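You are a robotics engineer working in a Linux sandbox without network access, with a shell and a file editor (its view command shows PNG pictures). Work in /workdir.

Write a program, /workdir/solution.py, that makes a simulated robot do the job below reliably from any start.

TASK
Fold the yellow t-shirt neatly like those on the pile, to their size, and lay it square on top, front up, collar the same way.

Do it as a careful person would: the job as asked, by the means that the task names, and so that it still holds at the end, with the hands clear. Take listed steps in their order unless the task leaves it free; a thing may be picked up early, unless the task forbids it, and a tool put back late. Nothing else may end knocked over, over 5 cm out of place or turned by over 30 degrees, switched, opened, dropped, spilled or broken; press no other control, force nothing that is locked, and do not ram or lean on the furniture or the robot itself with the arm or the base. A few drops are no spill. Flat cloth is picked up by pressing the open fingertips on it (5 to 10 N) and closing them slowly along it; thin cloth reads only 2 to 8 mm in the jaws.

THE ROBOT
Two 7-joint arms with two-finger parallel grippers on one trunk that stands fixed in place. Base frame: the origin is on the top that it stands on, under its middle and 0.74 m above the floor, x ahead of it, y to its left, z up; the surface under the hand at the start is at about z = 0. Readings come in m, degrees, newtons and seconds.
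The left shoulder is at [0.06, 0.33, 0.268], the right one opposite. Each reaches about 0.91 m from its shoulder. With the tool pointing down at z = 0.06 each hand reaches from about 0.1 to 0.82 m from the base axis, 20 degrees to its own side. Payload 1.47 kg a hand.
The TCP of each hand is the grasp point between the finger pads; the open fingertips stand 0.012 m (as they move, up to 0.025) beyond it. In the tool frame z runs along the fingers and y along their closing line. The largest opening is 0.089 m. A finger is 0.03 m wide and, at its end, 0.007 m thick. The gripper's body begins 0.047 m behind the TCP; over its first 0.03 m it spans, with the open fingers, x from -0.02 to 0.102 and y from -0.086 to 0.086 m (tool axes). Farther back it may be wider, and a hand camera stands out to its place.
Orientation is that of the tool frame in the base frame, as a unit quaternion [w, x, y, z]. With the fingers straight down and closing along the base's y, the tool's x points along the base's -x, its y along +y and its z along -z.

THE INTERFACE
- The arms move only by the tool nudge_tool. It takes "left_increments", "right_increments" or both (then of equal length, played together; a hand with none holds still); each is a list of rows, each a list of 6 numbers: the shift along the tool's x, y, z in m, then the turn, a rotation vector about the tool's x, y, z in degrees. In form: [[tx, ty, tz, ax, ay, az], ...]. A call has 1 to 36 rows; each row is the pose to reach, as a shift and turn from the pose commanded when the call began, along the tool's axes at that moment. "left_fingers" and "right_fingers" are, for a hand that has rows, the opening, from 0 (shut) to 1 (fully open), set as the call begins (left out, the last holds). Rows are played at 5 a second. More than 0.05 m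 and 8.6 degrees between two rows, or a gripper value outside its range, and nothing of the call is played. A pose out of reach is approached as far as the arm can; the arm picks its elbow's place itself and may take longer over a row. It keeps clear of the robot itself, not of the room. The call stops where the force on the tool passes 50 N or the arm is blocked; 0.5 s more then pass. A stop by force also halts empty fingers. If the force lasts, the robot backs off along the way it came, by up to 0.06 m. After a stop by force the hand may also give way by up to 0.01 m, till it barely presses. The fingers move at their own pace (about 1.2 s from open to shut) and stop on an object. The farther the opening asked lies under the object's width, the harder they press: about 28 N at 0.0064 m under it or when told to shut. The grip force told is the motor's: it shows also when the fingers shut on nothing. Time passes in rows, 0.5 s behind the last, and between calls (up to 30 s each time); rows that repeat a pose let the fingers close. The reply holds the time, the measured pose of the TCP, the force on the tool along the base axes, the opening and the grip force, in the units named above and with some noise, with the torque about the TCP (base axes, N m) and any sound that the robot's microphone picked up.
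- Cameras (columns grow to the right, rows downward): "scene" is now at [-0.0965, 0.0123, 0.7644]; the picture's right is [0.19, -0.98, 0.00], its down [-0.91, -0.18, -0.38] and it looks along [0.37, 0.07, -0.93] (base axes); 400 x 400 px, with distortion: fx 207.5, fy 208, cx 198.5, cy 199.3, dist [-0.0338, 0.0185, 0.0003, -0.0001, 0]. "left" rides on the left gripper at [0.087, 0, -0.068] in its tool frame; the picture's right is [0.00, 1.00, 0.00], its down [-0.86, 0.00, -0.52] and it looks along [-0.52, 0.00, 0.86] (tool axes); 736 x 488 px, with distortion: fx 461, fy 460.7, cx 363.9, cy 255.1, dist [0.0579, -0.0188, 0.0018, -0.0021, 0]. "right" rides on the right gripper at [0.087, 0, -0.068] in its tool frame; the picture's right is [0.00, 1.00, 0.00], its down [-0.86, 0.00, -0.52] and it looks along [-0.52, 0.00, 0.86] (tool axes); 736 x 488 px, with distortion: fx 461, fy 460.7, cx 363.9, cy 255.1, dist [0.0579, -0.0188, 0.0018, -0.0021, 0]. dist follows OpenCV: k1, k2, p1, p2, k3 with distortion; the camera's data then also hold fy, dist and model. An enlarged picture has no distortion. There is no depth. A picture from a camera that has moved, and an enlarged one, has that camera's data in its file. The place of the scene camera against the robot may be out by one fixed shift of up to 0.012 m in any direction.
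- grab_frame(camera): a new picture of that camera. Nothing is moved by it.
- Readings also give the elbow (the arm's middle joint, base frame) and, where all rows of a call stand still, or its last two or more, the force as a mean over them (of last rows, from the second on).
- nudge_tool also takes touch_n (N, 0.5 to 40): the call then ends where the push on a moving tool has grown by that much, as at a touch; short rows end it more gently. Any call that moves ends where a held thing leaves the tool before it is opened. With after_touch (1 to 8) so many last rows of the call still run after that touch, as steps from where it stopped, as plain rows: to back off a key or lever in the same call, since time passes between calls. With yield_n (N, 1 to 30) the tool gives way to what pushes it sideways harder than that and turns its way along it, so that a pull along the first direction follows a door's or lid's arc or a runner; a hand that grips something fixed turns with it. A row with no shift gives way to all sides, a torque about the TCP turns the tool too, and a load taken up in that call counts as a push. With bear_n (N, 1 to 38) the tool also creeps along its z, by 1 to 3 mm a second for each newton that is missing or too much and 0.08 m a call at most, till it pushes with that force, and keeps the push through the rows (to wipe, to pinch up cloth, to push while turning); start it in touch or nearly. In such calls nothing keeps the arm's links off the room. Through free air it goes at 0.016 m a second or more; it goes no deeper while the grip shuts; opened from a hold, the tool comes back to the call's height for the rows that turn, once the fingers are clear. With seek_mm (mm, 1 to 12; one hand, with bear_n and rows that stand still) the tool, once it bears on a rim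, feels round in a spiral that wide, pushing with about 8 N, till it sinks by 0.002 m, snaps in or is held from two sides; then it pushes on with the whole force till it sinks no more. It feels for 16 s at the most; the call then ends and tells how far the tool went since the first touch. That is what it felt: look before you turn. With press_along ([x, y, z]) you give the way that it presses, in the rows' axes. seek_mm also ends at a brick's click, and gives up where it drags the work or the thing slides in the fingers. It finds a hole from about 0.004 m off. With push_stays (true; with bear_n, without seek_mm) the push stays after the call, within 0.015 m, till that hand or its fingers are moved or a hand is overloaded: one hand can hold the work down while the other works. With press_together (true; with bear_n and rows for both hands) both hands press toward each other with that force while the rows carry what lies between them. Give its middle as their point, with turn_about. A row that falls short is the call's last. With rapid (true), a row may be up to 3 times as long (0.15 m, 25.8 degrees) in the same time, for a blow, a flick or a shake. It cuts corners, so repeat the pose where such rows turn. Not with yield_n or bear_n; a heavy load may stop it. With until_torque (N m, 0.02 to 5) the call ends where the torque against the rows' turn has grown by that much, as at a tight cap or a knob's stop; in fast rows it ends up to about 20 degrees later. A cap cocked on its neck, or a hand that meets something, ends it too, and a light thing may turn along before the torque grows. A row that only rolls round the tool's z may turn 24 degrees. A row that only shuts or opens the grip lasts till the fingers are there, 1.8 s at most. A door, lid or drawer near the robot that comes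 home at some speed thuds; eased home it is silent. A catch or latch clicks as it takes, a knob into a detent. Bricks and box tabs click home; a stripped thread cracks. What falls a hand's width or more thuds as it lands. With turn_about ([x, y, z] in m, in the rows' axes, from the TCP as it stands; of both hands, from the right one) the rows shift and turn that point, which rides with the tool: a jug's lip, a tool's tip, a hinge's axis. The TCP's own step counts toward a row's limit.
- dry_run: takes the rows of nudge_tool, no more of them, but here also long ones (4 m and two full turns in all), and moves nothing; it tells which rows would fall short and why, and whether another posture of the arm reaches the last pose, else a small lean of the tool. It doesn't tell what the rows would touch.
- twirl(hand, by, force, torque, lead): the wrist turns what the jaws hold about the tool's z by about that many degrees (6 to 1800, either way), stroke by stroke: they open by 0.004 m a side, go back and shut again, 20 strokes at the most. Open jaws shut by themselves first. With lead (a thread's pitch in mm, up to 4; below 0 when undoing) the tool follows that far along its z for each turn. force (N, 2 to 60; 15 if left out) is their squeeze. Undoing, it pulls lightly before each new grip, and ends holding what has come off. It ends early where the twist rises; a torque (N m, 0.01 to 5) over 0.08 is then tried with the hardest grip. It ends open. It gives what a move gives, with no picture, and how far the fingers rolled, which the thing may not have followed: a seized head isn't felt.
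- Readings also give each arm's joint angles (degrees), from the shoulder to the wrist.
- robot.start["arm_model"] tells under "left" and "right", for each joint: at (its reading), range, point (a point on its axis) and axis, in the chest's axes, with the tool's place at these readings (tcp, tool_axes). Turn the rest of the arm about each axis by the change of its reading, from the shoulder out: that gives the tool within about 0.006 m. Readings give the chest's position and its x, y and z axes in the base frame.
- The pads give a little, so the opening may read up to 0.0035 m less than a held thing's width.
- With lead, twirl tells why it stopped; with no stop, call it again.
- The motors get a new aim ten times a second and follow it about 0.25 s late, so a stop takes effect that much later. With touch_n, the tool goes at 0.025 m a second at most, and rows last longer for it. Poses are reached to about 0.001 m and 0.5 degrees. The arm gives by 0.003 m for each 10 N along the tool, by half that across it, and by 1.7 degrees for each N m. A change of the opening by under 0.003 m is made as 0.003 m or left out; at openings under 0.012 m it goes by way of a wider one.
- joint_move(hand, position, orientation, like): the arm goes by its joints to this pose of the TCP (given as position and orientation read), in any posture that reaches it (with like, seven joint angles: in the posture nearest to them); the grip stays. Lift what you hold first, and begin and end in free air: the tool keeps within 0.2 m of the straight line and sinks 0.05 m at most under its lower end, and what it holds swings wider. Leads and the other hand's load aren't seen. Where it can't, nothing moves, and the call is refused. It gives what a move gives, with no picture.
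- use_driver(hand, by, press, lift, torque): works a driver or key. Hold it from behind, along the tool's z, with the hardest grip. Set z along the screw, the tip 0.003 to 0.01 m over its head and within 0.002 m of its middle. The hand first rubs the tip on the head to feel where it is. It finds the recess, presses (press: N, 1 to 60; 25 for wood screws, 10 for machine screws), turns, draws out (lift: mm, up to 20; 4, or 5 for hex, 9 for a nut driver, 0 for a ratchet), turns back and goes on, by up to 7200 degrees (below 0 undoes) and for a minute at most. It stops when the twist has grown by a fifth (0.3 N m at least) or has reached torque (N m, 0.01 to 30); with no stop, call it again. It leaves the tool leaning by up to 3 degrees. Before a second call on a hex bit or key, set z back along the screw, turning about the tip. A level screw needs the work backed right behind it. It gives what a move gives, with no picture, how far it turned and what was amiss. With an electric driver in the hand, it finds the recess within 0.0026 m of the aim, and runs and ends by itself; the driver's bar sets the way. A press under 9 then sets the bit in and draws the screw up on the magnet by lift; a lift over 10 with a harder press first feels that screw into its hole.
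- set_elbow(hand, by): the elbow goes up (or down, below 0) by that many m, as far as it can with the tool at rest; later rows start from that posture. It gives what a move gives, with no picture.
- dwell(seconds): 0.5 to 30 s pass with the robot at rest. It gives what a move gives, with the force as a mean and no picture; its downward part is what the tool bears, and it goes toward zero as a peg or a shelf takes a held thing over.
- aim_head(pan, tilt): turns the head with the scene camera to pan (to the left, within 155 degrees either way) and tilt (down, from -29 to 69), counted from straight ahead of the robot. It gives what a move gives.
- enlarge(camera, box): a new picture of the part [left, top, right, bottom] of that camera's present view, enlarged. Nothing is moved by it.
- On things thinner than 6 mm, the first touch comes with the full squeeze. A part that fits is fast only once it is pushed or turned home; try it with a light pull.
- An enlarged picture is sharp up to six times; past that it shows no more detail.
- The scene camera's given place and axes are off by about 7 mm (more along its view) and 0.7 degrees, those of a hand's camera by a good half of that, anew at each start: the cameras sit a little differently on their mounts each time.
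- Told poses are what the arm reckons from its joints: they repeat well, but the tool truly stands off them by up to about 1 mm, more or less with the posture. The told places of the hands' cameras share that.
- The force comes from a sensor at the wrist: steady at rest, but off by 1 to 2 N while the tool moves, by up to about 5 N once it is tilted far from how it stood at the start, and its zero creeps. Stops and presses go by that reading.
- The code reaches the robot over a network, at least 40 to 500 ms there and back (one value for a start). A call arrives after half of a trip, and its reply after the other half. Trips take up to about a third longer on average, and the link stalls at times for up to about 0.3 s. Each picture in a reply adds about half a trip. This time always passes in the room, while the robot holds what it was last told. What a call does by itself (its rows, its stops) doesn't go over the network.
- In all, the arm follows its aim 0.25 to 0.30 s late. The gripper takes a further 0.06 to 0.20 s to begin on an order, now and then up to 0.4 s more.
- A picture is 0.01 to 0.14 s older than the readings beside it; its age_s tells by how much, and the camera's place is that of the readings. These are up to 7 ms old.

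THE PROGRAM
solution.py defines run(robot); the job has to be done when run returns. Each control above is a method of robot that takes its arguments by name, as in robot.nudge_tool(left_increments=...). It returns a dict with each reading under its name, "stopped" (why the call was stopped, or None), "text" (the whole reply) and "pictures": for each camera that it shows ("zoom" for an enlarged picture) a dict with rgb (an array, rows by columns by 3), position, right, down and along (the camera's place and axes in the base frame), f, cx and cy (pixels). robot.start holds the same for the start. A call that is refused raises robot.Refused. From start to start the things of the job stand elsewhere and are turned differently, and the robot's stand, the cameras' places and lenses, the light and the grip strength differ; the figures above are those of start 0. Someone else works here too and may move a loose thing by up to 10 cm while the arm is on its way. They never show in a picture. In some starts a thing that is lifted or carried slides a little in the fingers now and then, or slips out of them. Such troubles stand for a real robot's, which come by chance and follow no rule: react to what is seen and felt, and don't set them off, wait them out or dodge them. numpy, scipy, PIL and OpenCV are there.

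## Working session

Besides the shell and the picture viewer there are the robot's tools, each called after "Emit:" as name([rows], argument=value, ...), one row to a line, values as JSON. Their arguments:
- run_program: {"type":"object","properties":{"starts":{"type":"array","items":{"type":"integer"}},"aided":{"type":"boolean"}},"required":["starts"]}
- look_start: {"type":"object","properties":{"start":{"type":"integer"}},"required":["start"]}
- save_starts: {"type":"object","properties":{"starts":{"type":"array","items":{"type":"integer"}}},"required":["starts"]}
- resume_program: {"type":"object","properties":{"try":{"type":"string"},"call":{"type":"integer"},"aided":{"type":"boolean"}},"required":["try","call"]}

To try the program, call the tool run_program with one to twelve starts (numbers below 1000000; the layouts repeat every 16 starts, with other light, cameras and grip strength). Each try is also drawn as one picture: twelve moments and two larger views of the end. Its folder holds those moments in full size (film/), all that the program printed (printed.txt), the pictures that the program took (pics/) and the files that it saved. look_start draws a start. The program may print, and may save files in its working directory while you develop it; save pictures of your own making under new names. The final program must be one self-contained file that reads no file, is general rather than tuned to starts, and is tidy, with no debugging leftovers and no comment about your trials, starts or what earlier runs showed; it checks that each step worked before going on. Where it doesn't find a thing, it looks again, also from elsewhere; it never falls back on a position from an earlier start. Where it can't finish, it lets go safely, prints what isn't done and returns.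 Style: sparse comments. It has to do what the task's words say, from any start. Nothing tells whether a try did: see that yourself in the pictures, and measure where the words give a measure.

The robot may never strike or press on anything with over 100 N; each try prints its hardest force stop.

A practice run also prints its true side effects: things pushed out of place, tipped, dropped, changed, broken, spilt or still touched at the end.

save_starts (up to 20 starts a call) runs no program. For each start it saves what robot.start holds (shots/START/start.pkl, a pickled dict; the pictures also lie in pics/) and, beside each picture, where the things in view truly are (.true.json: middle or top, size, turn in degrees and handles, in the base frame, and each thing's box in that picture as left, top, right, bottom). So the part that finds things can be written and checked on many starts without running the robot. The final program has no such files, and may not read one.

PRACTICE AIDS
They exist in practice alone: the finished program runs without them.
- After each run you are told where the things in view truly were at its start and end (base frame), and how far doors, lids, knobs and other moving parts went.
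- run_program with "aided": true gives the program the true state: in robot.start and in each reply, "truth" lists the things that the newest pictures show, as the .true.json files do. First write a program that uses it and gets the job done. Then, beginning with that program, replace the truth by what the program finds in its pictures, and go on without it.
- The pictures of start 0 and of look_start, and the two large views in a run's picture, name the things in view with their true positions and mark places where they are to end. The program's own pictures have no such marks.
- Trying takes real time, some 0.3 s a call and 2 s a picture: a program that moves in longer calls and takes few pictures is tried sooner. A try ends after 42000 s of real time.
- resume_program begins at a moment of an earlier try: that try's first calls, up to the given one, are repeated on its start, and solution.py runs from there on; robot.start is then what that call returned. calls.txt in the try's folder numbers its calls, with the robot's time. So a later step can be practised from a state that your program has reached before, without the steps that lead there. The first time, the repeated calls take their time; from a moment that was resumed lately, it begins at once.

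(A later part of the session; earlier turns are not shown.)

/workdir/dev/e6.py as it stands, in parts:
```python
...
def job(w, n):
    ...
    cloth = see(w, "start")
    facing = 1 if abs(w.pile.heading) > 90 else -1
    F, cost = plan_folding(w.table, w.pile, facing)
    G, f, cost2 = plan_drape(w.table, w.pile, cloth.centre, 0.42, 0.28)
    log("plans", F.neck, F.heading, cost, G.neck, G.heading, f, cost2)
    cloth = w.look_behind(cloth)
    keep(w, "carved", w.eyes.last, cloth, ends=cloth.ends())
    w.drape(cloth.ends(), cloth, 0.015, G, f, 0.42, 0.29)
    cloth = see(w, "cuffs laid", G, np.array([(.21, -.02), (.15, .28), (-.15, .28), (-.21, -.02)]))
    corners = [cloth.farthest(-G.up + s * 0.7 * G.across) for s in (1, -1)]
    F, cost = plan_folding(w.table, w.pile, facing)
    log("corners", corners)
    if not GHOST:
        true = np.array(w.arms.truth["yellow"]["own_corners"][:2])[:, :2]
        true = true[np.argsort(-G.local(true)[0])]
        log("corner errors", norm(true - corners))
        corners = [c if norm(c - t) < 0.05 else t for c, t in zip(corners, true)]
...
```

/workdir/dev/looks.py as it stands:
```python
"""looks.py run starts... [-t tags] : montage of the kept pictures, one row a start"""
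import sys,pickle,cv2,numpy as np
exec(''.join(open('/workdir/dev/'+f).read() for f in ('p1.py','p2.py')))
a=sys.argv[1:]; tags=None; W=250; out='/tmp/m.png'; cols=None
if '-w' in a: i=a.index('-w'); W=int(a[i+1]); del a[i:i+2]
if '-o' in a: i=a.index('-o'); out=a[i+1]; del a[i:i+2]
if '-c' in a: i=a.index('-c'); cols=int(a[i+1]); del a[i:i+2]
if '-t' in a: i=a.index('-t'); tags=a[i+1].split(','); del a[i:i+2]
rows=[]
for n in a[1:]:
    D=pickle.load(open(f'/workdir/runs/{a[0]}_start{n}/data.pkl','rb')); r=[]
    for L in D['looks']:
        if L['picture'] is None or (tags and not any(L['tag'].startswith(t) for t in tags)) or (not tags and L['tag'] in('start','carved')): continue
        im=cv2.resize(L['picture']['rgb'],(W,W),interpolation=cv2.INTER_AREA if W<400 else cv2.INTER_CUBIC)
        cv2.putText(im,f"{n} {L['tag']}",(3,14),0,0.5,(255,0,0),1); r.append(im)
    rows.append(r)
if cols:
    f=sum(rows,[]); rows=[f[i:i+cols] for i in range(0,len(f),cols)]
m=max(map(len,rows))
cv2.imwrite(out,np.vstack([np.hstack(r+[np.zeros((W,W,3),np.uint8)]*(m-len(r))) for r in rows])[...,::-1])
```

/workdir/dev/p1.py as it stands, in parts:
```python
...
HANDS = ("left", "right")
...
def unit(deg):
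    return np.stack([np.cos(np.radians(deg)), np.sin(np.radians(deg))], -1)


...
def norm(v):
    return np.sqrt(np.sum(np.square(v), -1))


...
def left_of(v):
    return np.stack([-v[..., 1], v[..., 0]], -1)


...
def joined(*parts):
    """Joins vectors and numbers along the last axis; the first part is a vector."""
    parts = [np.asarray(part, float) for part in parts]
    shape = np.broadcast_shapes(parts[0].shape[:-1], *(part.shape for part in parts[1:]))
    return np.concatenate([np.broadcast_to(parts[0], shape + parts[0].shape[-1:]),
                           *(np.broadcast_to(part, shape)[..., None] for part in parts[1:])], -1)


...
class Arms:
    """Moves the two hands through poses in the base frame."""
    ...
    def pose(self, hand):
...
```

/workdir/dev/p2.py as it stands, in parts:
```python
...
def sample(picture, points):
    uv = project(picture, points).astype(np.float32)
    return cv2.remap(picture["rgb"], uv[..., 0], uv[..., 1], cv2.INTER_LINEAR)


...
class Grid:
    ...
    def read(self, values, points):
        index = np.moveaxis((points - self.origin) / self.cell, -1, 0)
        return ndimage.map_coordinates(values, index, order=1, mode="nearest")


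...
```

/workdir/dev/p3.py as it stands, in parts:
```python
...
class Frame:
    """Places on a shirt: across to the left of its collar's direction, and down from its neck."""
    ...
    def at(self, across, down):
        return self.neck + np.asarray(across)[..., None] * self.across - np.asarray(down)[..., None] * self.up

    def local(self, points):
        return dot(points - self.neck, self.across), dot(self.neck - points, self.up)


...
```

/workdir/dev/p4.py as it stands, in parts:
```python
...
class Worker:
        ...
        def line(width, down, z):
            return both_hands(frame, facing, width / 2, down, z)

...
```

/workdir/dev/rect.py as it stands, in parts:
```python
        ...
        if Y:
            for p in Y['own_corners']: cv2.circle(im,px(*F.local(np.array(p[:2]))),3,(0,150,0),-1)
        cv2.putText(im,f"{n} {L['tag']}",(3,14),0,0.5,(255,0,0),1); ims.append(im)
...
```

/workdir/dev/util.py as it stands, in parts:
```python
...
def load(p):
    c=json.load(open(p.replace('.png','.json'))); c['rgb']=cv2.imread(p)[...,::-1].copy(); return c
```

View /tmp/m.png

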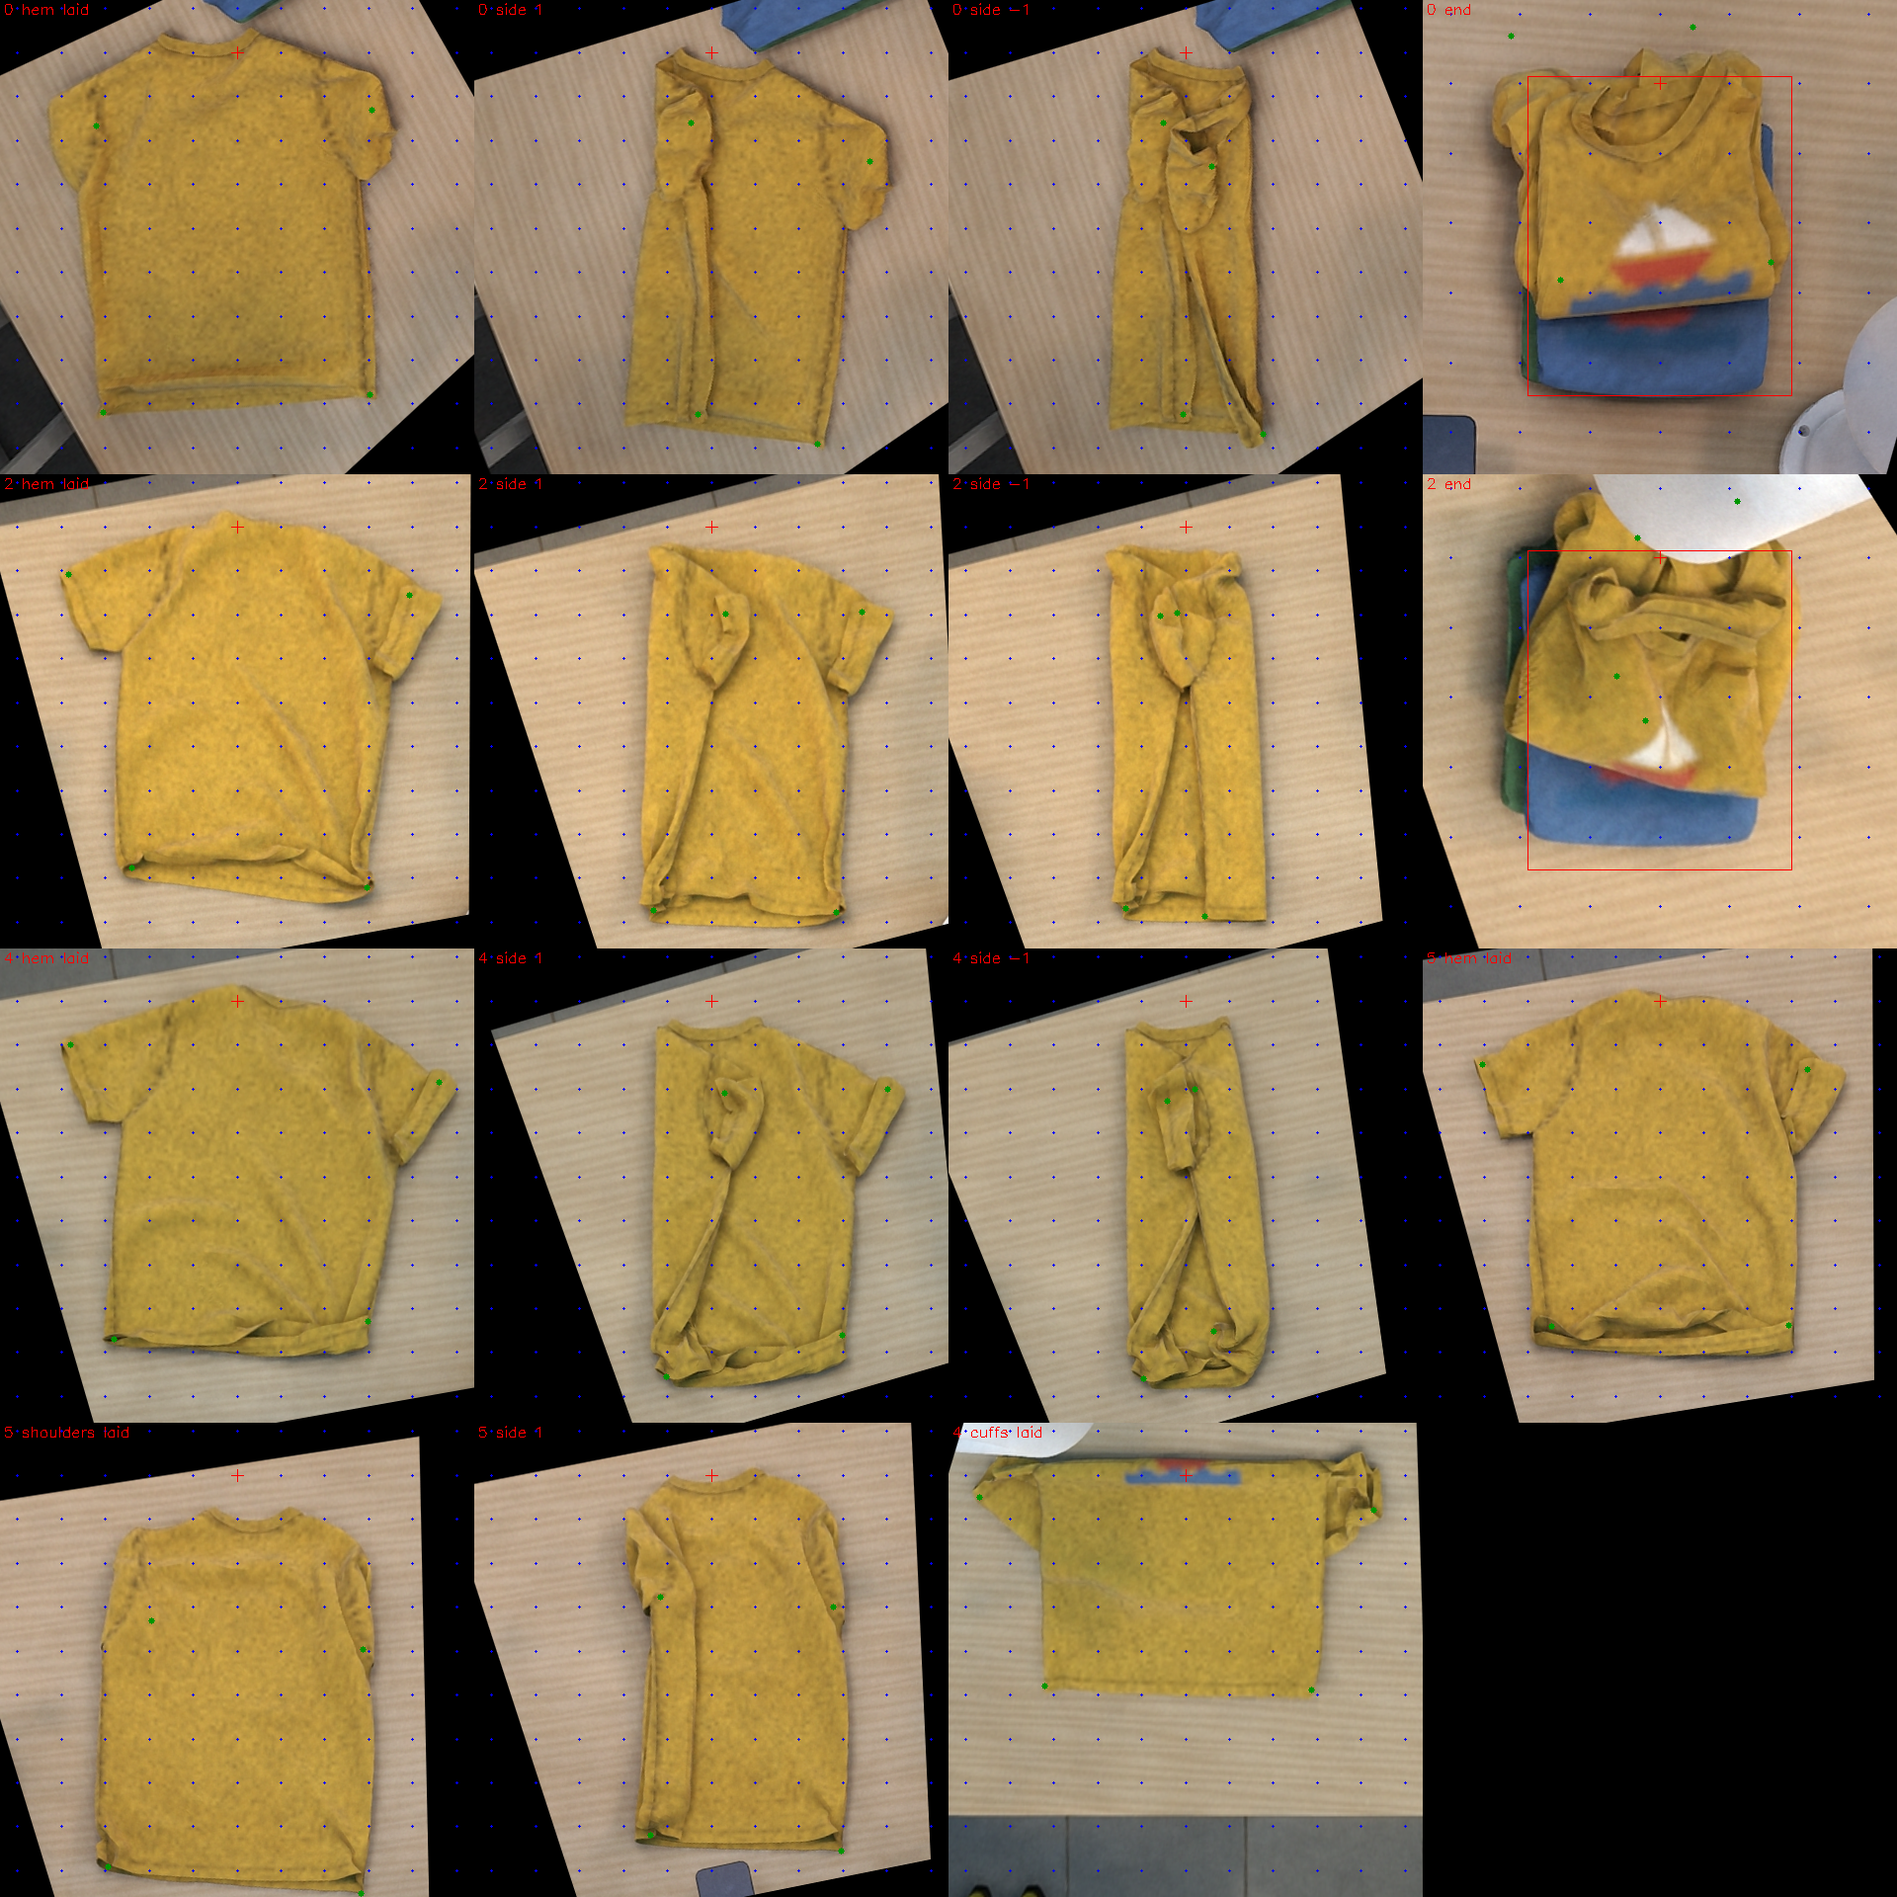

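```bash
cd /workdir; cat > dev/pinches.py <<'E'
import sys,pickle,numpy as np
exec(open('/workdir/dev/p1.py').read())
class R: start=None
for n in sys.argv[2:]:
    D=pickle.load(open(f'/workdir/runs/{sys.argv[1]}_start{n}/data.pkl','rb')); C=D['calls']; a=Arms(R,None); print('start',n)
    for i,(name,args,rep) in enumerate(C):
        if name=='nudge_tool' and 'bear_n' in args and 0 in (args.get('left_fingers'),args.get('right_fingers')):
            s='  t%.0f dt%.1f'%(rep['time_s'],rep['time_s']-C[i-1][2]['time_s'])
            for h in HANDS:
                if h+'_increments' not in args: continue
                a.state=C[i-1][2]; p0=a.pose(h); a.state=rep; p=a.pose(h)
                ws=[]
                for c in C[i:]:
                    if c[1].get(h+'_fingers',0)>0: break
                    ws.append(c[2][h+'_width']*1000)
                s+=' | %s z%.1f>%.1f F%.1f>%.1f lean%.0f w %.1f %.1f %.1f'%(h[0],p0[2]*1000,p[2]*1000,C[i-1][2][h+'_force'][2],rep[h+'_force'][2],norm(p[4:]),ws[0],ws[min(1,len(ws)-1)],ws[-1])
            print(s)
E
python3 dev/pinches.py 011 0 1 2 3 4 5 6 7 10 11 13 15
```

```text
start 0
  t46 dt2.3 | l z5.8>5.6 F5.9>5.7 lean15 w 4.0 3.7 3.7 | r z5.5>5.4 F5.5>6.0 lean1 w 4.3 4.0 4.0
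  t90 dt5.7 | l z2.5>2.5 F5.7>5.9 lean0 w 3.7 3.7 3.7 | r z3.3>3.2 F4.9>6.1 lean0 w 2.8 1.9 1.9
  t130 dt5.7 | l z3.6>3.7 F7.1>6.4 lean9 w 2.8 2.5 2.5 | r z5.5>5.0 F5.1>5.9 lean0 w 4.3 4.3 4.3
  t157 dt5.8 | l z2.5>2.6 F6.1>6.2 lean1 w 4.7 4.7 4.7 | r z4.8>4.8 F5.7>6.0 lean0 w 4.0 4.0 4.0
  t184 dt5.7 | l z5.0>4.0 F5.3>7.1 lean3 w 3.7 2.8 2.8 | r z3.9>4.1 F5.3>4.9 lean2 w 2.8 2.5 2.5
start 1
  t38 dt2.4 | l z6.7>6.3 F5.6>5.6 lean0 w 4.1 3.6 3.6 | r z3.1>3.0 F5.5>7.6 lean0 w 4.4 4.1 4.1
  t79 dt1.4 | l z3.3>3.2 F5.9>5.2 lean0 w 2.0 2.0 2.0 | r z2.8>2.8 F6.6>5.1 lean0 w 3.2 3.2 3.2
  t114 dt5.6 | l z4.8>4.8 F4.3>5.5 lean0 w 4.1 3.6 3.6 | r z3.6>3.8 F5.9>5.8 lean0 w 4.1 4.1 4.1
  t137 dt1.5 | l z5.6>5.3 F5.2>5.3 lean0 w 3.2 3.2 3.2 | r z4.5>4.6 F5.6>5.5 lean0 w 3.2 2.7 2.7
  t163 dt5.6 | l z4.2>3.6 F5.8>5.8 lean0 w 4.4 4.1 4.1 | r z4.0>3.9 F5.4>5.1 lean0 w 3.6 2.7 2.7
start 2
  t38 dt2.4 | l z5.3>5.1 F5.2>5.2 lean0 w 4.5 4.5 4.5 | r z3.0>3.1 F4.5>5.3 lean0 w 3.9 3.9 3.9
  t83 dt5.6 | l z2.5>2.4 F7.0>5.4 lean1 w 2.5 2.5 2.5 | r z2.9>2.8 F6.8>6.5 lean0 w 3.9 3.6 3.9
  t121 dt5.6 | l z2.6>2.7 F7.9>9.7 lean0 w 2.8 2.8 2.8 | r z3.0>3.0 F4.8>5.9 lean0 w 3.9 3.9 3.9
  t152 dt2.0 | l z6.0>6.4 F5.8>5.5 lean8 w 4.8 4.8 4.5 | r z3.4>3.5 F7.0>5.3 lean4 w 2.5 2.5 2.5
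  t187 dt5.6 | l z4.7>5.7 F6.1>5.8 lean1 w 5.3 4.5 4.5 | r z6.0>6.1 F5.9>6.1 lean0 w 3.6 3.1 3.1
start 3
  t45 dt5.7 | l z6.7>6.5 F5.7>5.8 lean0 w 4.9 4.3 4.3 | r z3.0>3.1 F7.4>5.0 lean0 w 4.1 4.1 3.5
  t86 dt1.7 | l z3.0>3.1 F5.9>7.3 lean1 w 1.9 1.9 1.9 | r z3.1>3.0 F7.6>5.8 lean0 w 3.2 3.2 3.2
  t127 dt5.7 | l z3.5>4.0 F8.1>5.0 lean0 w 3.5 3.5 3.5 | r z3.3>3.3 F4.5>5.9 lean1 w 4.1 4.1 4.1
  t161 dt5.8 | l z5.2>5.0 F4.6>5.4 lean3 w 3.5 3.5 3.5 | r z5.6>5.5 F6.3>6.1 lean0 w 2.4 2.4 1.9
  t192 dt1.7 | l z4.1>3.7 F4.9>7.1 lean1 w 0.0 0.0 0.0 | r z2.9>2.7 F6.6>5.7 lean0 w 1.9 1.9 1.9
start 4
  t49 dt2.9 | l z6.0>5.8 F5.5>6.1 lean1 w 4.0 4.0 3.6 | r z2.8>2.8 F7.2>6.7 lean0 w 4.0 4.0 4.0
  t101 dt5.9 | l z2.6>2.6 F6.9>5.9 lean1 w 2.3 2.3 2.3 | r z2.7>2.6 F6.0>7.4 lean0 w 4.0 3.6 4.0
  t149 dt5.9 | l z3.5>3.7 F7.3>6.1 lean1 w 4.0 4.0 4.0 | r z2.8>2.6 F6.4>6.8 lean1 w 4.4 4.4 4.4
  t182 dt5.8 | l z4.3>4.3 F6.0>6.1 lean0 w 2.9 2.0 2.0 | r z4.0>4.2 F7.4>5.9 lean0 w 3.6 3.6 3.6
  t208 dt2.2 | l z3.7>3.1 F5.5>5.3 lean0 w 0.0 0.0 0.0 | r z4.4>2.5 F4.1>6.3 lean0 w 0.8 0.8 0.8
start 5
  t41 dt2.2 | l z7.3>6.7 F5.4>5.4 lean0 w 4.6 4.6 4.6 | r z2.9>3.1 F5.1>5.2 lean0 w 4.6 4.6 4.6
  t87 dt5.6 | l z3.1>3.4 F6.2>5.8 lean1 w 1.9 1.9 1.9 | r z2.3>2.7 F7.2>7.3 lean0 w 3.4 3.4 3.4
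  t122 dt5.7 | l z3.1>3.1 F5.1>5.1 lean0 w 4.6 4.2 4.2 | r z2.6>2.7 F7.1>5.9 lean0 w 4.6 4.2 4.2
  t157 dt5.7 | l z3.2>3.0 F9.0>5.6 lean0 w 2.3 2.3 2.3 | r z5.2>5.6 F5.1>5.0 lean0 w 4.6 4.2 4.2
start 6
  t44 dt2.4 | l z4.9>4.9 F4.7>5.3 lean0 w 4.8 4.4 3.9 | r z3.7>3.6 F5.7>5.3 lean0 w 3.7 3.7 3.7
  t89 dt5.7 | l z2.8>2.5 F7.4>5.1 lean0 w 1.6 0.7 0.7 | r z4.3>4.3 F5.5>5.8 lean0 w 3.7 3.7 3.7
start 7
  t45 dt2.6 | l z3.0>2.8 F5.1>6.4 lean1 w 4.0 4.0 4.0 | r z5.3>5.2 F5.1>5.8 lean0 w 4.0 4.0 4.0
  t85 dt5.8 | l z3.1>2.9 F5.5>6.1 lean1 w 4.4 4.0 4.0 | r z3.0>2.9 F7.0>5.6 lean1 w 2.4 2.0 2.0
  t116 dt1.6 | l z4.0>4.4 F5.3>5.3 lean0 w 4.4 4.4 4.4 | r z4.8>4.8 F4.4>6.0 lean0 w 3.2 2.8 2.8
  t145 dt5.8 | l z4.3>4.3 F5.2>5.3 lean0 w 4.0 4.0 4.0 | r z1.2>1.2 F6.5>6.8 lean4 w 4.0 4.0 4.0
  t170 dt2.6 | l z2.6>2.6 F6.1>5.3 lean0 w 4.0 3.6 3.6 | r z3.4>3.5 F5.8>6.0 lean1 w 2.4 2.4 2.4
start 10
  t42 dt5.6 | l z5.9>5.4 F5.7>6.5 lean0 w 4.4 4.4 4.1 | r z3.8>3.7 F5.2>6.0 lean1 w 5.2 4.8 4.8
  t90 dt5.6 | l z3.1>3.4 F5.2>4.9 lean1 w 6.3 0.0 0.0 | r z3.5>3.5 F5.8>5.0 lean0 w 5.2 3.3 3.3
start 11
  t43 dt5.7 | l z6.5>6.2 F5.3>6.3 lean1 w 4.8 4.8 4.3 | r z2.9>2.9 F6.5>6.6 lean0 w 4.0 4.0 4.0
  t92 dt5.8 | l z3.0>2.8 F6.0>7.0 lean1 w 3.2 1.9 1.9 | r z2.7>2.8 F7.7>7.8 lean1 w 3.6 3.6 3.6
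  t136 dt5.7 | l z4.3>4.4 F5.8>6.5 lean0 w 4.3 4.0 4.0 | r z5.4>5.5 F5.4>5.5 lean12 w 4.3 4.3 4.3
  t161 dt2.3 | l z4.5>4.5 F4.8>5.2 lean0 w 5.6 5.3 5.3 | r z5.6>6.0 F4.5>5.5 lean0 w 4.3 4.0 4.0
  t189 dt5.7 | l z4.1>4.1 F4.5>5.8 lean1 w 3.2 3.2 3.2 | r z3.8>3.5 F5.7>4.7 lean2 w 3.2 2.9 2.9
  t218 dt2.3 | l z11.2>12.2 F1.8>6.1 lean4 w 7.6 6.7 6.0 | r z12.0>11.2 F2.2>5.7 lean6 w 8.4 7.6 7.2
start 13
  t61 dt5.9 | l z12.8>5.4 F-0.3>5.6 lean10 w 3.1 3.1 2.8 | r z5.4>5.1 F2.4>5.8 lean1 w 4.7 4.3 4.3
  t112 dt5.9 | l z2.8>2.9 F6.2>5.0 lean0 w 4.0 4.0 4.0 | r z3.2>3.2 F6.2>7.0 lean0 w 1.9 1.9 1.9
  t159 dt6.0 | l z3.7>3.6 F4.7>6.4 lean4 w 2.8 2.8 2.8 | r z4.0>4.0 F4.5>5.6 lean0 w 4.0 4.0 4.0
  t196 dt6.0 | l z3.5>3.4 F5.9>6.0 lean0 w 3.7 3.7 3.7 | r z5.2>5.3 F5.1>5.9 lean0 w 4.3 4.3 4.3
  t231 dt1.8 | l z5.1>5.2 F6.4>5.3 lean3 w 2.5 2.5 2.5 | r z2.6>2.4 F5.7>5.6 lean2 w 2.8 2.5 2.5
start 15
  t52 dt5.8 | l z4.3>4.3 F7.6>5.8 lean6 w 4.5 3.9 3.6 | r z6.2>6.3 F5.3>5.8 lean0 w 3.9 3.9 3.9
  t97 dt5.9 | l z2.9>2.9 F9.8>6.9 lean0 w 3.9 3.6 3.6 | r z2.9>3.1 F7.2>6.9 lean0 w 2.7 2.4 2.4
  t137 dt5.9 | l z4.1>3.6 F4.8>5.5 lean0 w 4.5 4.5 4.5 | r z4.1>4.4 F6.2>5.9 lean1 w 3.9 3.9 3.9
  t164 dt2.4 | l z3.8>4.2 F6.0>6.5 lean1 w 3.9 3.9 3.9 | r z5.5>5.4 F5.0>5.6 lean4 w 3.3 3.3 3.3
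  t199 dt5.9 | l z4.6>4.4 F5.5>6.4 lean1 w 3.6 3.6 3.3 | r z7.0>6.8 F4.2>5.7 lean0 w 5.1 5.1 4.5
  t236 dt5.9 | l z15.6>10.8 F0.6>6.0 lean0 w 3.3 2.7 2.7 | r z26.7>26.3 F0.1>0.4 lean59 w 4.8 4.8 4.5
```

```bash
cd /workdir; cat > /tmp/v.py <<'E'
import sys,pickle,cv2,numpy as np
exec(''.join(open('/workdir/dev/'+f).read() for f in ('p1.py','p2.py','p3.py')))
class R: start=None
ims=[]
for n in (0,13,6,1,2,3,4,5,7,10,11,15):
    D=pickle.load(open(f'/workdir/runs/011_start{n}/data.pkl','rb')); L=[l for l in D['looks'] if l['tag']=='cuffs laid'][0]
    C=D['calls']; a=Arms(R,None)
    rep=[c[2] for c in C if 'bear_n' in c[1] and c[1].get('left_fingers')==0][1]; a.state=rep
    F=Frame(*L['frame']); S=640; t=np.linspace(-0.2,0.2,S); U,V=np.meshgrid(-t,t[:S//3]+0.2+0.18)
    im=sample(L['picture'],joined(F.at(U,V),0.003)).copy()
    px=lambda p:(lambda u,v:(int((0.2-u)/0.4*S),int((v-0.18)/0.4*S)))(*F.local(p[:2]))
    for p in L['truth']['yellow']['own_corners'][:2]: cv2.circle(im,px(np.array(p)),3,(0,150,0),-1)
    for h in HANDS:
        p=a.pose(h); x=unit(p[3]); y=left_of(x)
        for s in (1,-1): cv2.line(im,px(p[:2]+s*0.015*y-0.008*x),px(p[:2]+s*0.015*y+0.008*x),(255,0,0),1)
        cv2.putText(im,'%.1f'%(rep[h+'_width']*1000),(px(p)[0]-15,40),0,0.6,(0,0,255),2)
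    cv2.putText(im,str(n),(300,20),0,0.6,(255,0,0),2); ims.append(im)
cv2.imwrite('/tmp/m.png',np.vstack([np.hstack(ims[i:i+3]) for i in range(0,12,3)])[...,::-1])
E
python3 /tmp/v.py; python3 dev/looks.py 011 0 4 7 15 -t hang,strip,end,half -w 400 -c 5 -o /tmp/a.png
```

```text
(no output)
```

View /tmp/m.png

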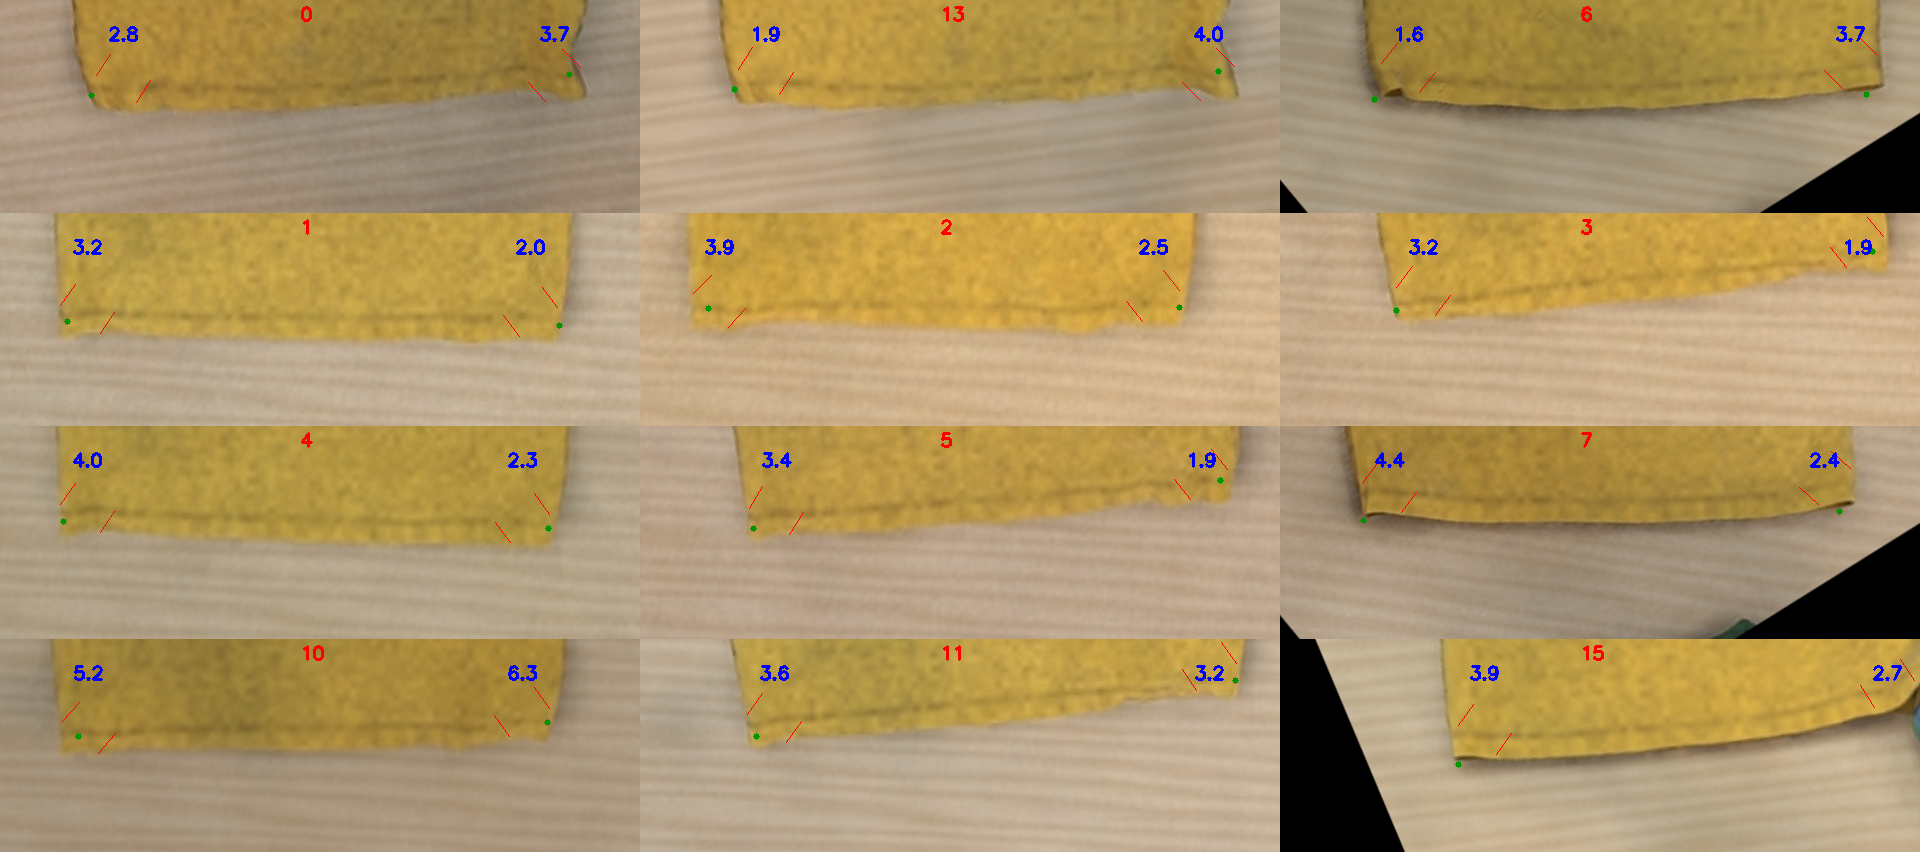

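View /tmp/a.png

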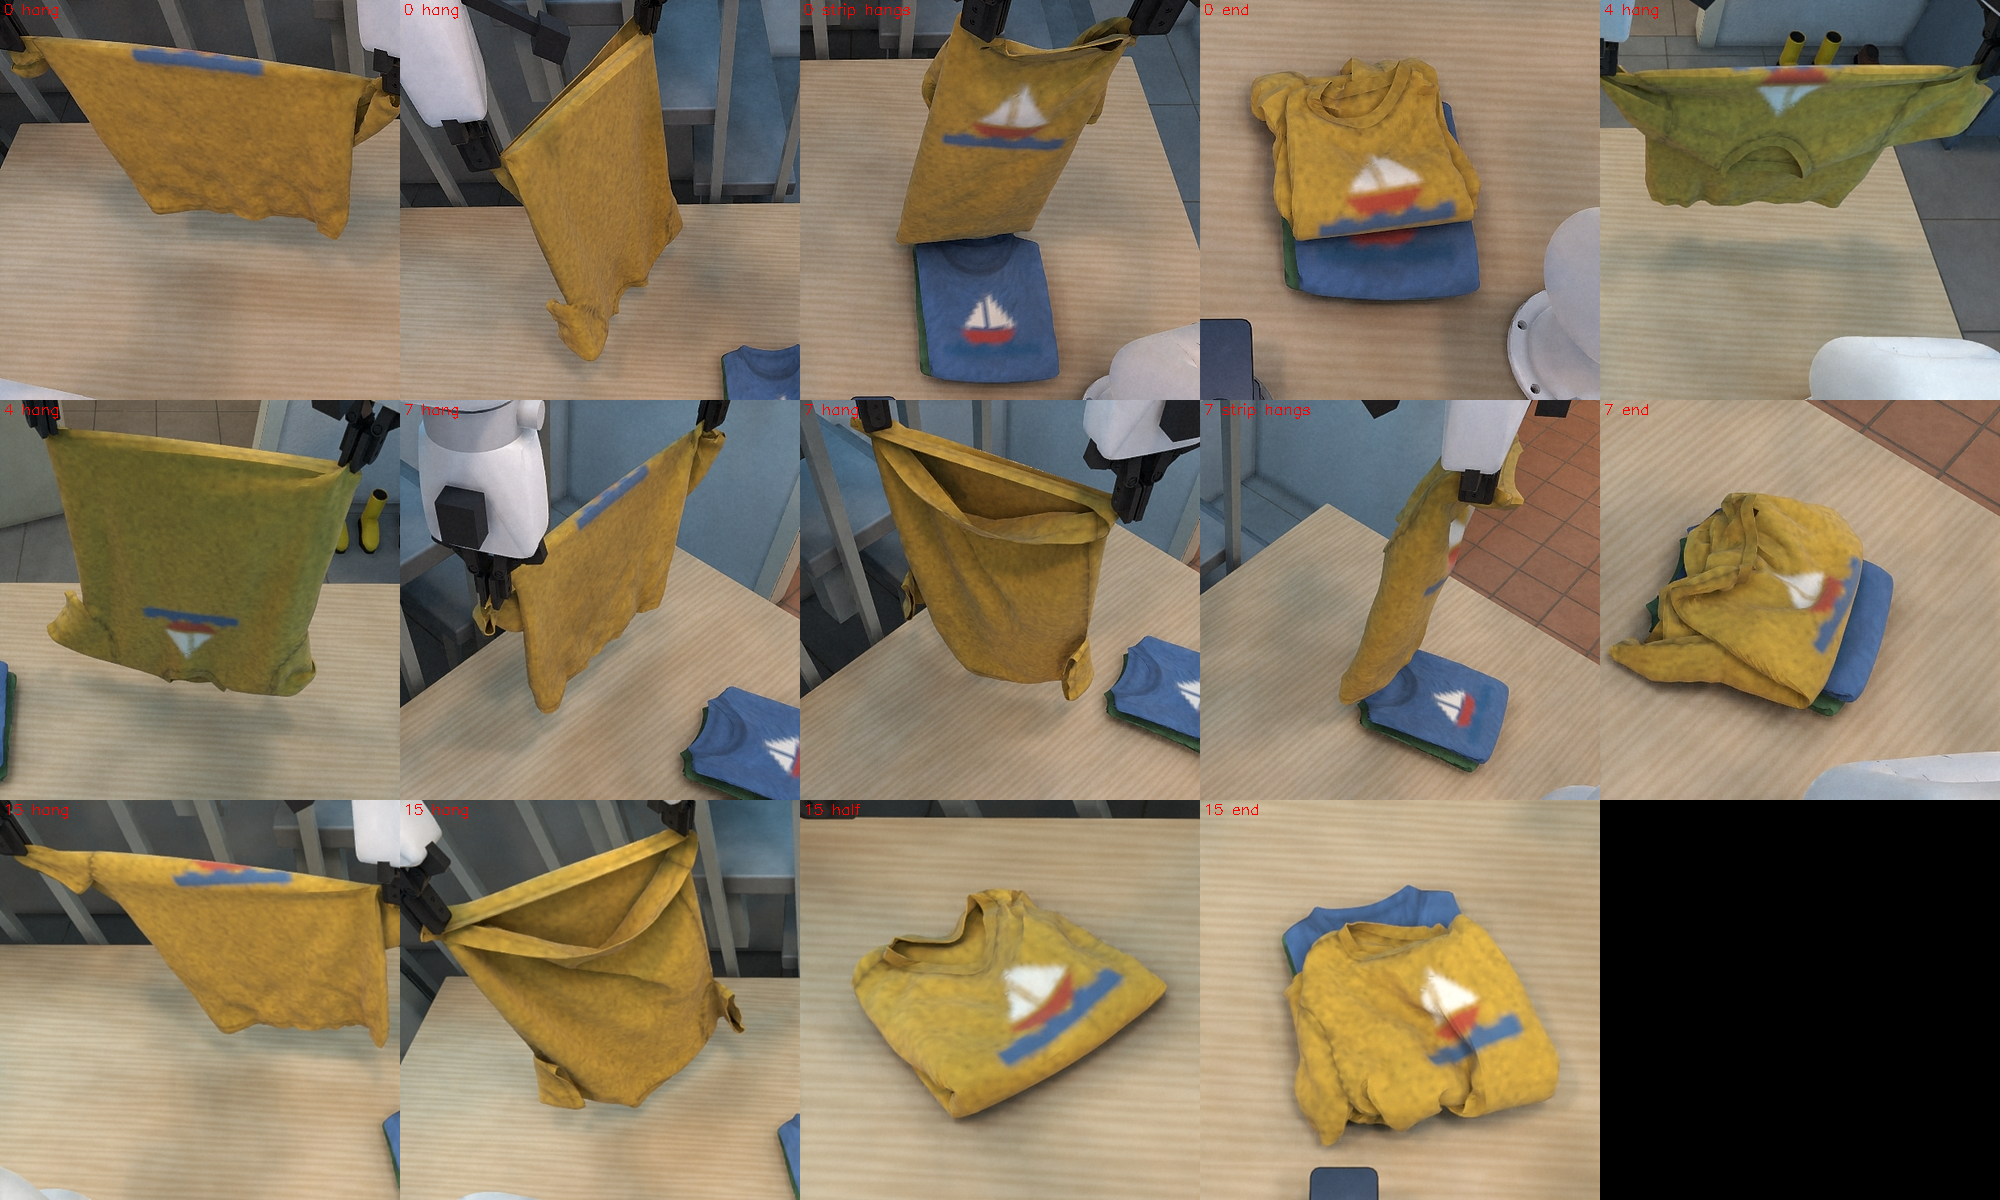

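```bash
cd /workdir; grep -A2 -E "^#(4[6-9]|5[0-3]) " runs/011_start10/log.txt | cut -c1-190; grep -B8 -A3 blocked runs/011_start5/log.txt | cut -c1-190 | head -30; grep -hE "SHORT" runs/011_start*/log.txt | cut -c1-220; python3 -c "
import pickle;L=pickle.load(open('dev/layouts.pkl','rb'))
for n in range(16): t=L[n]['table']; print(n,t.min(0).round(2),t.max(0).round(2),L[n]['pile'],L[n]['p'],L[n]['Y']['centre'][:2])"
```

```text
#49 {'left_fingers': 0.34, 'right_fingers': 0.34} rows=8 t=74.3 real=1321 
   l 0.405 0.217 0.283 h-59 l(-0,1) F[0.4, 0.7, 0.2] w0.0303 g0 q[33, -22, -12, 125, -5, 77, -36] sw0.03 ex0.01
   r 0.409 -0.349 0.283 h-20 l(0,0) F[-0.1, 0.3, 1.0] w0.0303 g0 q[4, -25, -6, 128, -2, 77, 18] sw0.02 ex-0.02
#50 {'left_fingers': 0.34, 'right_fingers': 0.34} rows=25 t=79.9 real=1335 
   l 0.424 -0.133 0.135 h34 l(0,-0) F[0.6, 0.2, -0.1] w0.0303 g0 q[47, 26, 5, 93, -2, 60, 87] sw0.01 ex0.18
   r 0.433 -0.406 0.132 h138 l(-0,-0) F[-0.2, 0.0, 0.6] w0.0303 g0 q[29, -15, -40, 141, -12, 50, -139] sw0.05 ex0.05
#51 {} rows=4 t=81.5 real=1347 
   l 0.424 -0.132 0.011 h35 l(-0,-0) F[0.2, 0.5, 0.0] w0.0303 g0 q[47, 36, 4, 98, -4, 44, 88] sw0.01 ex0.20
   r 0.434 -0.405 0.012 h139 l(-0,0) F[-0.1, 0.6, 0.5] w0.0303 g0 q[31, 8, -41, 147, 12, 27, -159] sw0.03 ex0.15
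#52 {'bear_n': 6} rows=3 t=82.7 real=1376 
   l 0.424 -0.133 0.004 h35 l(0,-0) F[0.1, 0.4, 1.0] w0.0303 g0 q[47, 37, 4, 98, -4, 43, 88] sw0.01 ex0.20
   r 0.434 -0.404 0.006 h139 l(-0,0) F[0.0, 0.1, 0.8] w0.0303 g0 q[30, 9, -40, 147, 14, 26, -160] sw0.03 ex0.15
#53 {'bear_n': 6} rows=3 t=83.9 real=1410 
   l 0.425 -0.133 0.003 h35 l(-0,-0) F[-0.4, 0.9, 5.2] w0.0303 g0 q[47, 37, 4, 98, -4, 43, 88] sw0.01 ex0.21
   r 0.435 -0.405 0.004 h139 l(-0,0) F[-0.9, 0.6, 5.8] w0.0303 g0 q[30, 10, -39, 146, 15, 26, -161] sw0.04 ex0.16
   l 0.369 0.216 0.272 h-76 l(-3,-1) F[-0.1, -0.1, 0.1] w0.0296 g0 q[30, -27, -8, 130, -2, 78, -53] sw0.02 ex-0.01
   r 0.332 -0.283 0.271 h67 l(-4,-6) F[0.0, 0.0, -0.6] w0.0300 g0 q[-2, -36, 12, 137, 2, 83, -60] sw0.05 ex-0.07
#102 {'left_fingers': 0.34, 'right_fingers': 0.34} rows=4 t=177.0 real=3158 
   l 0.328 0.065 0.191 h-86 l(-9,-2) F[-0.1, 0.2, 0.1] w0.0296 g0 q[39, -12, 0, 131, 8, 66, -49] sw0.00 ex0.05
   r 0.241 -0.220 0.190 h56 l(-7,-17) F[0.2, -0.2, -0.9] w0.0300 g0 q[3, -44, 31, 150, 9, 83, -33] sw0.13 ex-0.11
#103 set_elbow right t=178.1 real=3161 
   l 0.328 0.065 0.191 h-85 l(-9,-3) F[-0.2, 0.2, 0.1] w0.0296 g0 q[39, -12, 0, 131, 8, 66, -49] sw0.00 ex0.05
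   r 0.241 -0.220 0.191 h56 l(-7,-17) F[0.1, -0.3, -1.0] w0.0300 g0 q[17, -39, 20, 150, 2, 82, -25] sw0.08 ex-0.09
#104 {'left_fingers': 0.34, 'right_fingers': 0.34} rows=3 t=180.2 real=3168 stopped in row 3 (right hand): the arm was blocked (upper arm on something outside); the commanded pose is now the
   l 0.304 -0.020 0.146 h-91 l(-17,-4) F[0.0, 0.3, 0.3] w0.0296 g0 q[42, 2, 4, 123, 16, 63, -53] sw0.00 ex0.10
   r 0.191 -0.185 0.145 h52 l(-0,-20) F[0.3, -0.2, -1.1] w0.0300 g0 q[29, -42, 28, 158, 6, 75, -5] sw0.11 ex-0.10
   SHORT left [0.007 0.028 0.014 2.071 3.213 1.323] left joints allow a turn about the tool's z of: [120.0, -220.0] | right joints allow a turn about the tool's z of: [170.0, -260.0] | the r
   SHORT right [ 0.017 -0.012  0.013  1.064 -3.64  -0.49 ] left joints allow a turn about the tool's z of: [120.0, -220.0] | right joints allow a turn about the tool's z of: [170.0, -260.0] 
Traceback (most recent call last):
  File "solution.py", line 980, in run
    job(w, n)
--
  File "solution.py", line 811, in flip
    self.pinch(keys[0], choose_headings(self.table, [keys[0], keys[-1]], {hand: wishes[k] for hand, k in roles.items()}), hover=0.06)
    ~~~~~~~~~~^^^^^^^^^^^^^^^^^^^^^^^^^^^^^^^^^^^^^^^^^^^^^^^^^^^^^^^^^^^^^^^^^^^^^^^^^^^^^^^^^^^^^^^^^^^^^^^^^^^^^^^^^^^^^^^^^^^^^^^
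  File "solution.py", line 733, in pinch
    self.go({hand: [above[hand]] for hand in tips}, opening=opening)
    ~~~~~~~^^^^^^^^^^^^^^^^^^^^^^^^^^^^^^^^^^^^^^^^^^^^^^^^^^^^^^^^^
  File "solution.py", line 670, in go
    raise Trouble(f"a hand fell short by {miss:.2f} m: {stopped}")
<run_path>.Trouble: a hand fell short by 0.16 m: stopped in row 3 (right hand): the arm was blocked (upper arm on something outside); the commanded pose is now the measured one

#105 {'left_fingers': 0.56, 'right_fingers': 0.56} rows=1 t=181.5 real=3171 
   l 0.304 -0.020 0.146 h-91 l(-17,-4) F[-0.1, 0.3, 0.2] w0.0505 g0 q[42, 2, 4, 123, 16, 63, -53] sw0.00 ex0.10
   SHORT left [-0.01  -0.019 -0.157 25.204 -0.187  0.195] left joints allow a turn about the tool's z of: [290.0, -90.0] | right joints allow a turn about the tool's z of: [320.0, -70.0] | stopped in row 4 (left hand): t
   SHORT right [ 0.072 -0.09  -0.155 25.459  1.009  0.049] left joints allow a turn about the tool's z of: [290.0, -90.0] | right joints allow a turn about the tool's z of: [320.0, -70.0] | stopped in row 4 (left hand): 
   SHORT left [-0.002  0.005 -0.005 -0.11  -0.394  1.172] left joints allow a turn about the tool's z of: [230.0, -120.0] | right joints allow a turn about the tool's z of: [240.0, -100.0] | stops so far: 1
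   SHORT left [-0.001 -0.003 -0.005  0.35  -0.021  0.161] left joints allow a turn about the tool's z of: [210.0, -310.0] | right joints allow a turn about the tool's z of: [160.0, -200.0] | stops so far: 1
   SHORT right [-0.001 -0.    -0.005 -0.062 -0.093 -0.281] left joints allow a turn about the tool's z of: [210.0, -310.0] | right joints allow a turn about the tool's z of: [160.0, -200.0] | stops so far: 1
   SHORT right [-0.002 -0.004 -0.009 -0.341  0.07  -1.02 ] left joints allow a turn about the tool's z of: [270.0, -120.0] | right joints allow a turn about the tool's z of: [320.0, -50.0] | stops so far: 1
   SHORT right [ 0.    -0.001 -0.005 -0.172 -0.276 -0.018] left joints allow a turn about the tool's z of: [250.0, -270.0] | right joints allow a turn about the tool's z of: [190.0, -170.0]
   SHORT left [ 0.001 -0.004 -0.004  0.431 -0.504  0.581] left joints allow a turn about the tool's z of: [60.0, -290.0] | right joints allow a turn about the tool's z of: [350.0, -80.0]
   SHORT left [-0.001  0.003 -0.006 -0.042  0.028  0.537] left joints allow a turn about the tool's z of: [180.0, -240.0] | right joints allow a turn about the tool's z of: [120.0, -250.0]
   SHORT right [-0.001 -0.001 -0.005 -0.099 -0.018  0.256] left joints allow a turn about the tool's z of: [120.0, -220.0] | right joints allow a turn about the tool's z of: [70.0, -360.0]
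   SHORT left [-0.001  0.002 -0.005  0.072  0.097 -0.205] left joints allow a turn about the tool's z of: [160.0, -340.0] | right joints allow a turn about the tool's z of: [340.0, -160.0]
   SHORT right [-0.001  0.003 -0.004  0.115 -0.077 -0.466] left joints allow a turn about the tool's z of: [50.0, -290.0] | right joints allow a turn about the tool's z of: [290.0, -140.0]
   SHORT left [-0.002  0.001 -0.005  0.094 -0.114 -0.013] left joints allow a turn about the tool's z of: [50.0, -310.0] | right joints allow a turn about the tool's z of: [170.0, -330.0]
   SHORT left [0.007 0.028 0.014 2.071 3.213 1.323] left joints allow a turn about the tool's z of: [120.0, -220.0] | right joints allow a turn about the tool's z of: [170.0, -260.0] | the right upper arm leant on someth
   SHORT right [ 0.017 -0.012  0.013  1.064 -3.64  -0.49 ] left joints allow a turn about the tool's z of: [120.0, -220.0] | right joints allow a turn about the tool's z of: [170.0, -260.0] | the right upper arm leant on
   SHORT right [ 0.002 -0.002 -0.004  0.172 -0.572 -0.349] left joints allow a turn about the tool's z of: [210.0, -180.0] | right joints allow a turn about the tool's z of: [140.0, -290.0]
0 [-0.1  -0.53] [0.71 0.69] [ 0.219 -0.158] 0.0 [0.257, 0.192]
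1 [-0.16 -0.56] [0.65 0.66] [0.286 0.284] 166.0 [0.288, 0.033]
2 [-0.16 -0.54] [0.63 0.66] [0.302 0.289] 164.0 [0.373, 0.003]
3 [-0.16 -0.64] [0.63 0.55] [0.342 0.227] -157.0 [0.288, -0.124]
4 [-0.18 -0.55] [0.63 0.67] [0.313 0.312] -177.0 [0.245, -0.019]
5 [-0.17 -0.57] [0.66 0.67] [0.325 0.365] -151.0 [0.357, 0.056]
6 [-0.4  -0.82] [1.   0.58] [ 0.412 -0.389] 31.0 [0.294, -0.147]
7 [-0.47 -0.75] [0.93 0.65] [ 0.377 -0.327] 63.0 [0.196, -0.092]
8 [-0.15 -0.78] [0.66 0.45] [0.335 0.12 ] 148.0 [0.304, -0.205]
9 [-0.2  -0.71] [0.6  0.51] [0.233 0.129] 168.0 [0.211, -0.178]
10 [-0.23 -0.62] [0.59 0.61] [0.293 0.267] -161.0 [0.281, 0.013]
11 [-0.22 -0.62] [0.59 0.61] [0.301 0.326] -178.0 [0.306, -0.014]
12 [-0.27 -0.64] [0.52 0.57] [0.281 0.277] -178.0 [0.267, -0.053]
13 [-0.07 -0.48] [0.72 0.71] [ 0.261 -0.158] 0.0 [0.208, 0.156]
14 [-0.15 -0.72] [0.64 0.48] [0.273 0.079] -157.0 [0.288, -0.153]
15 [-0.06 -0.38] [0.73 0.82] [ 0.264 -0.048] 16.0 [0.291, 0.259]
```

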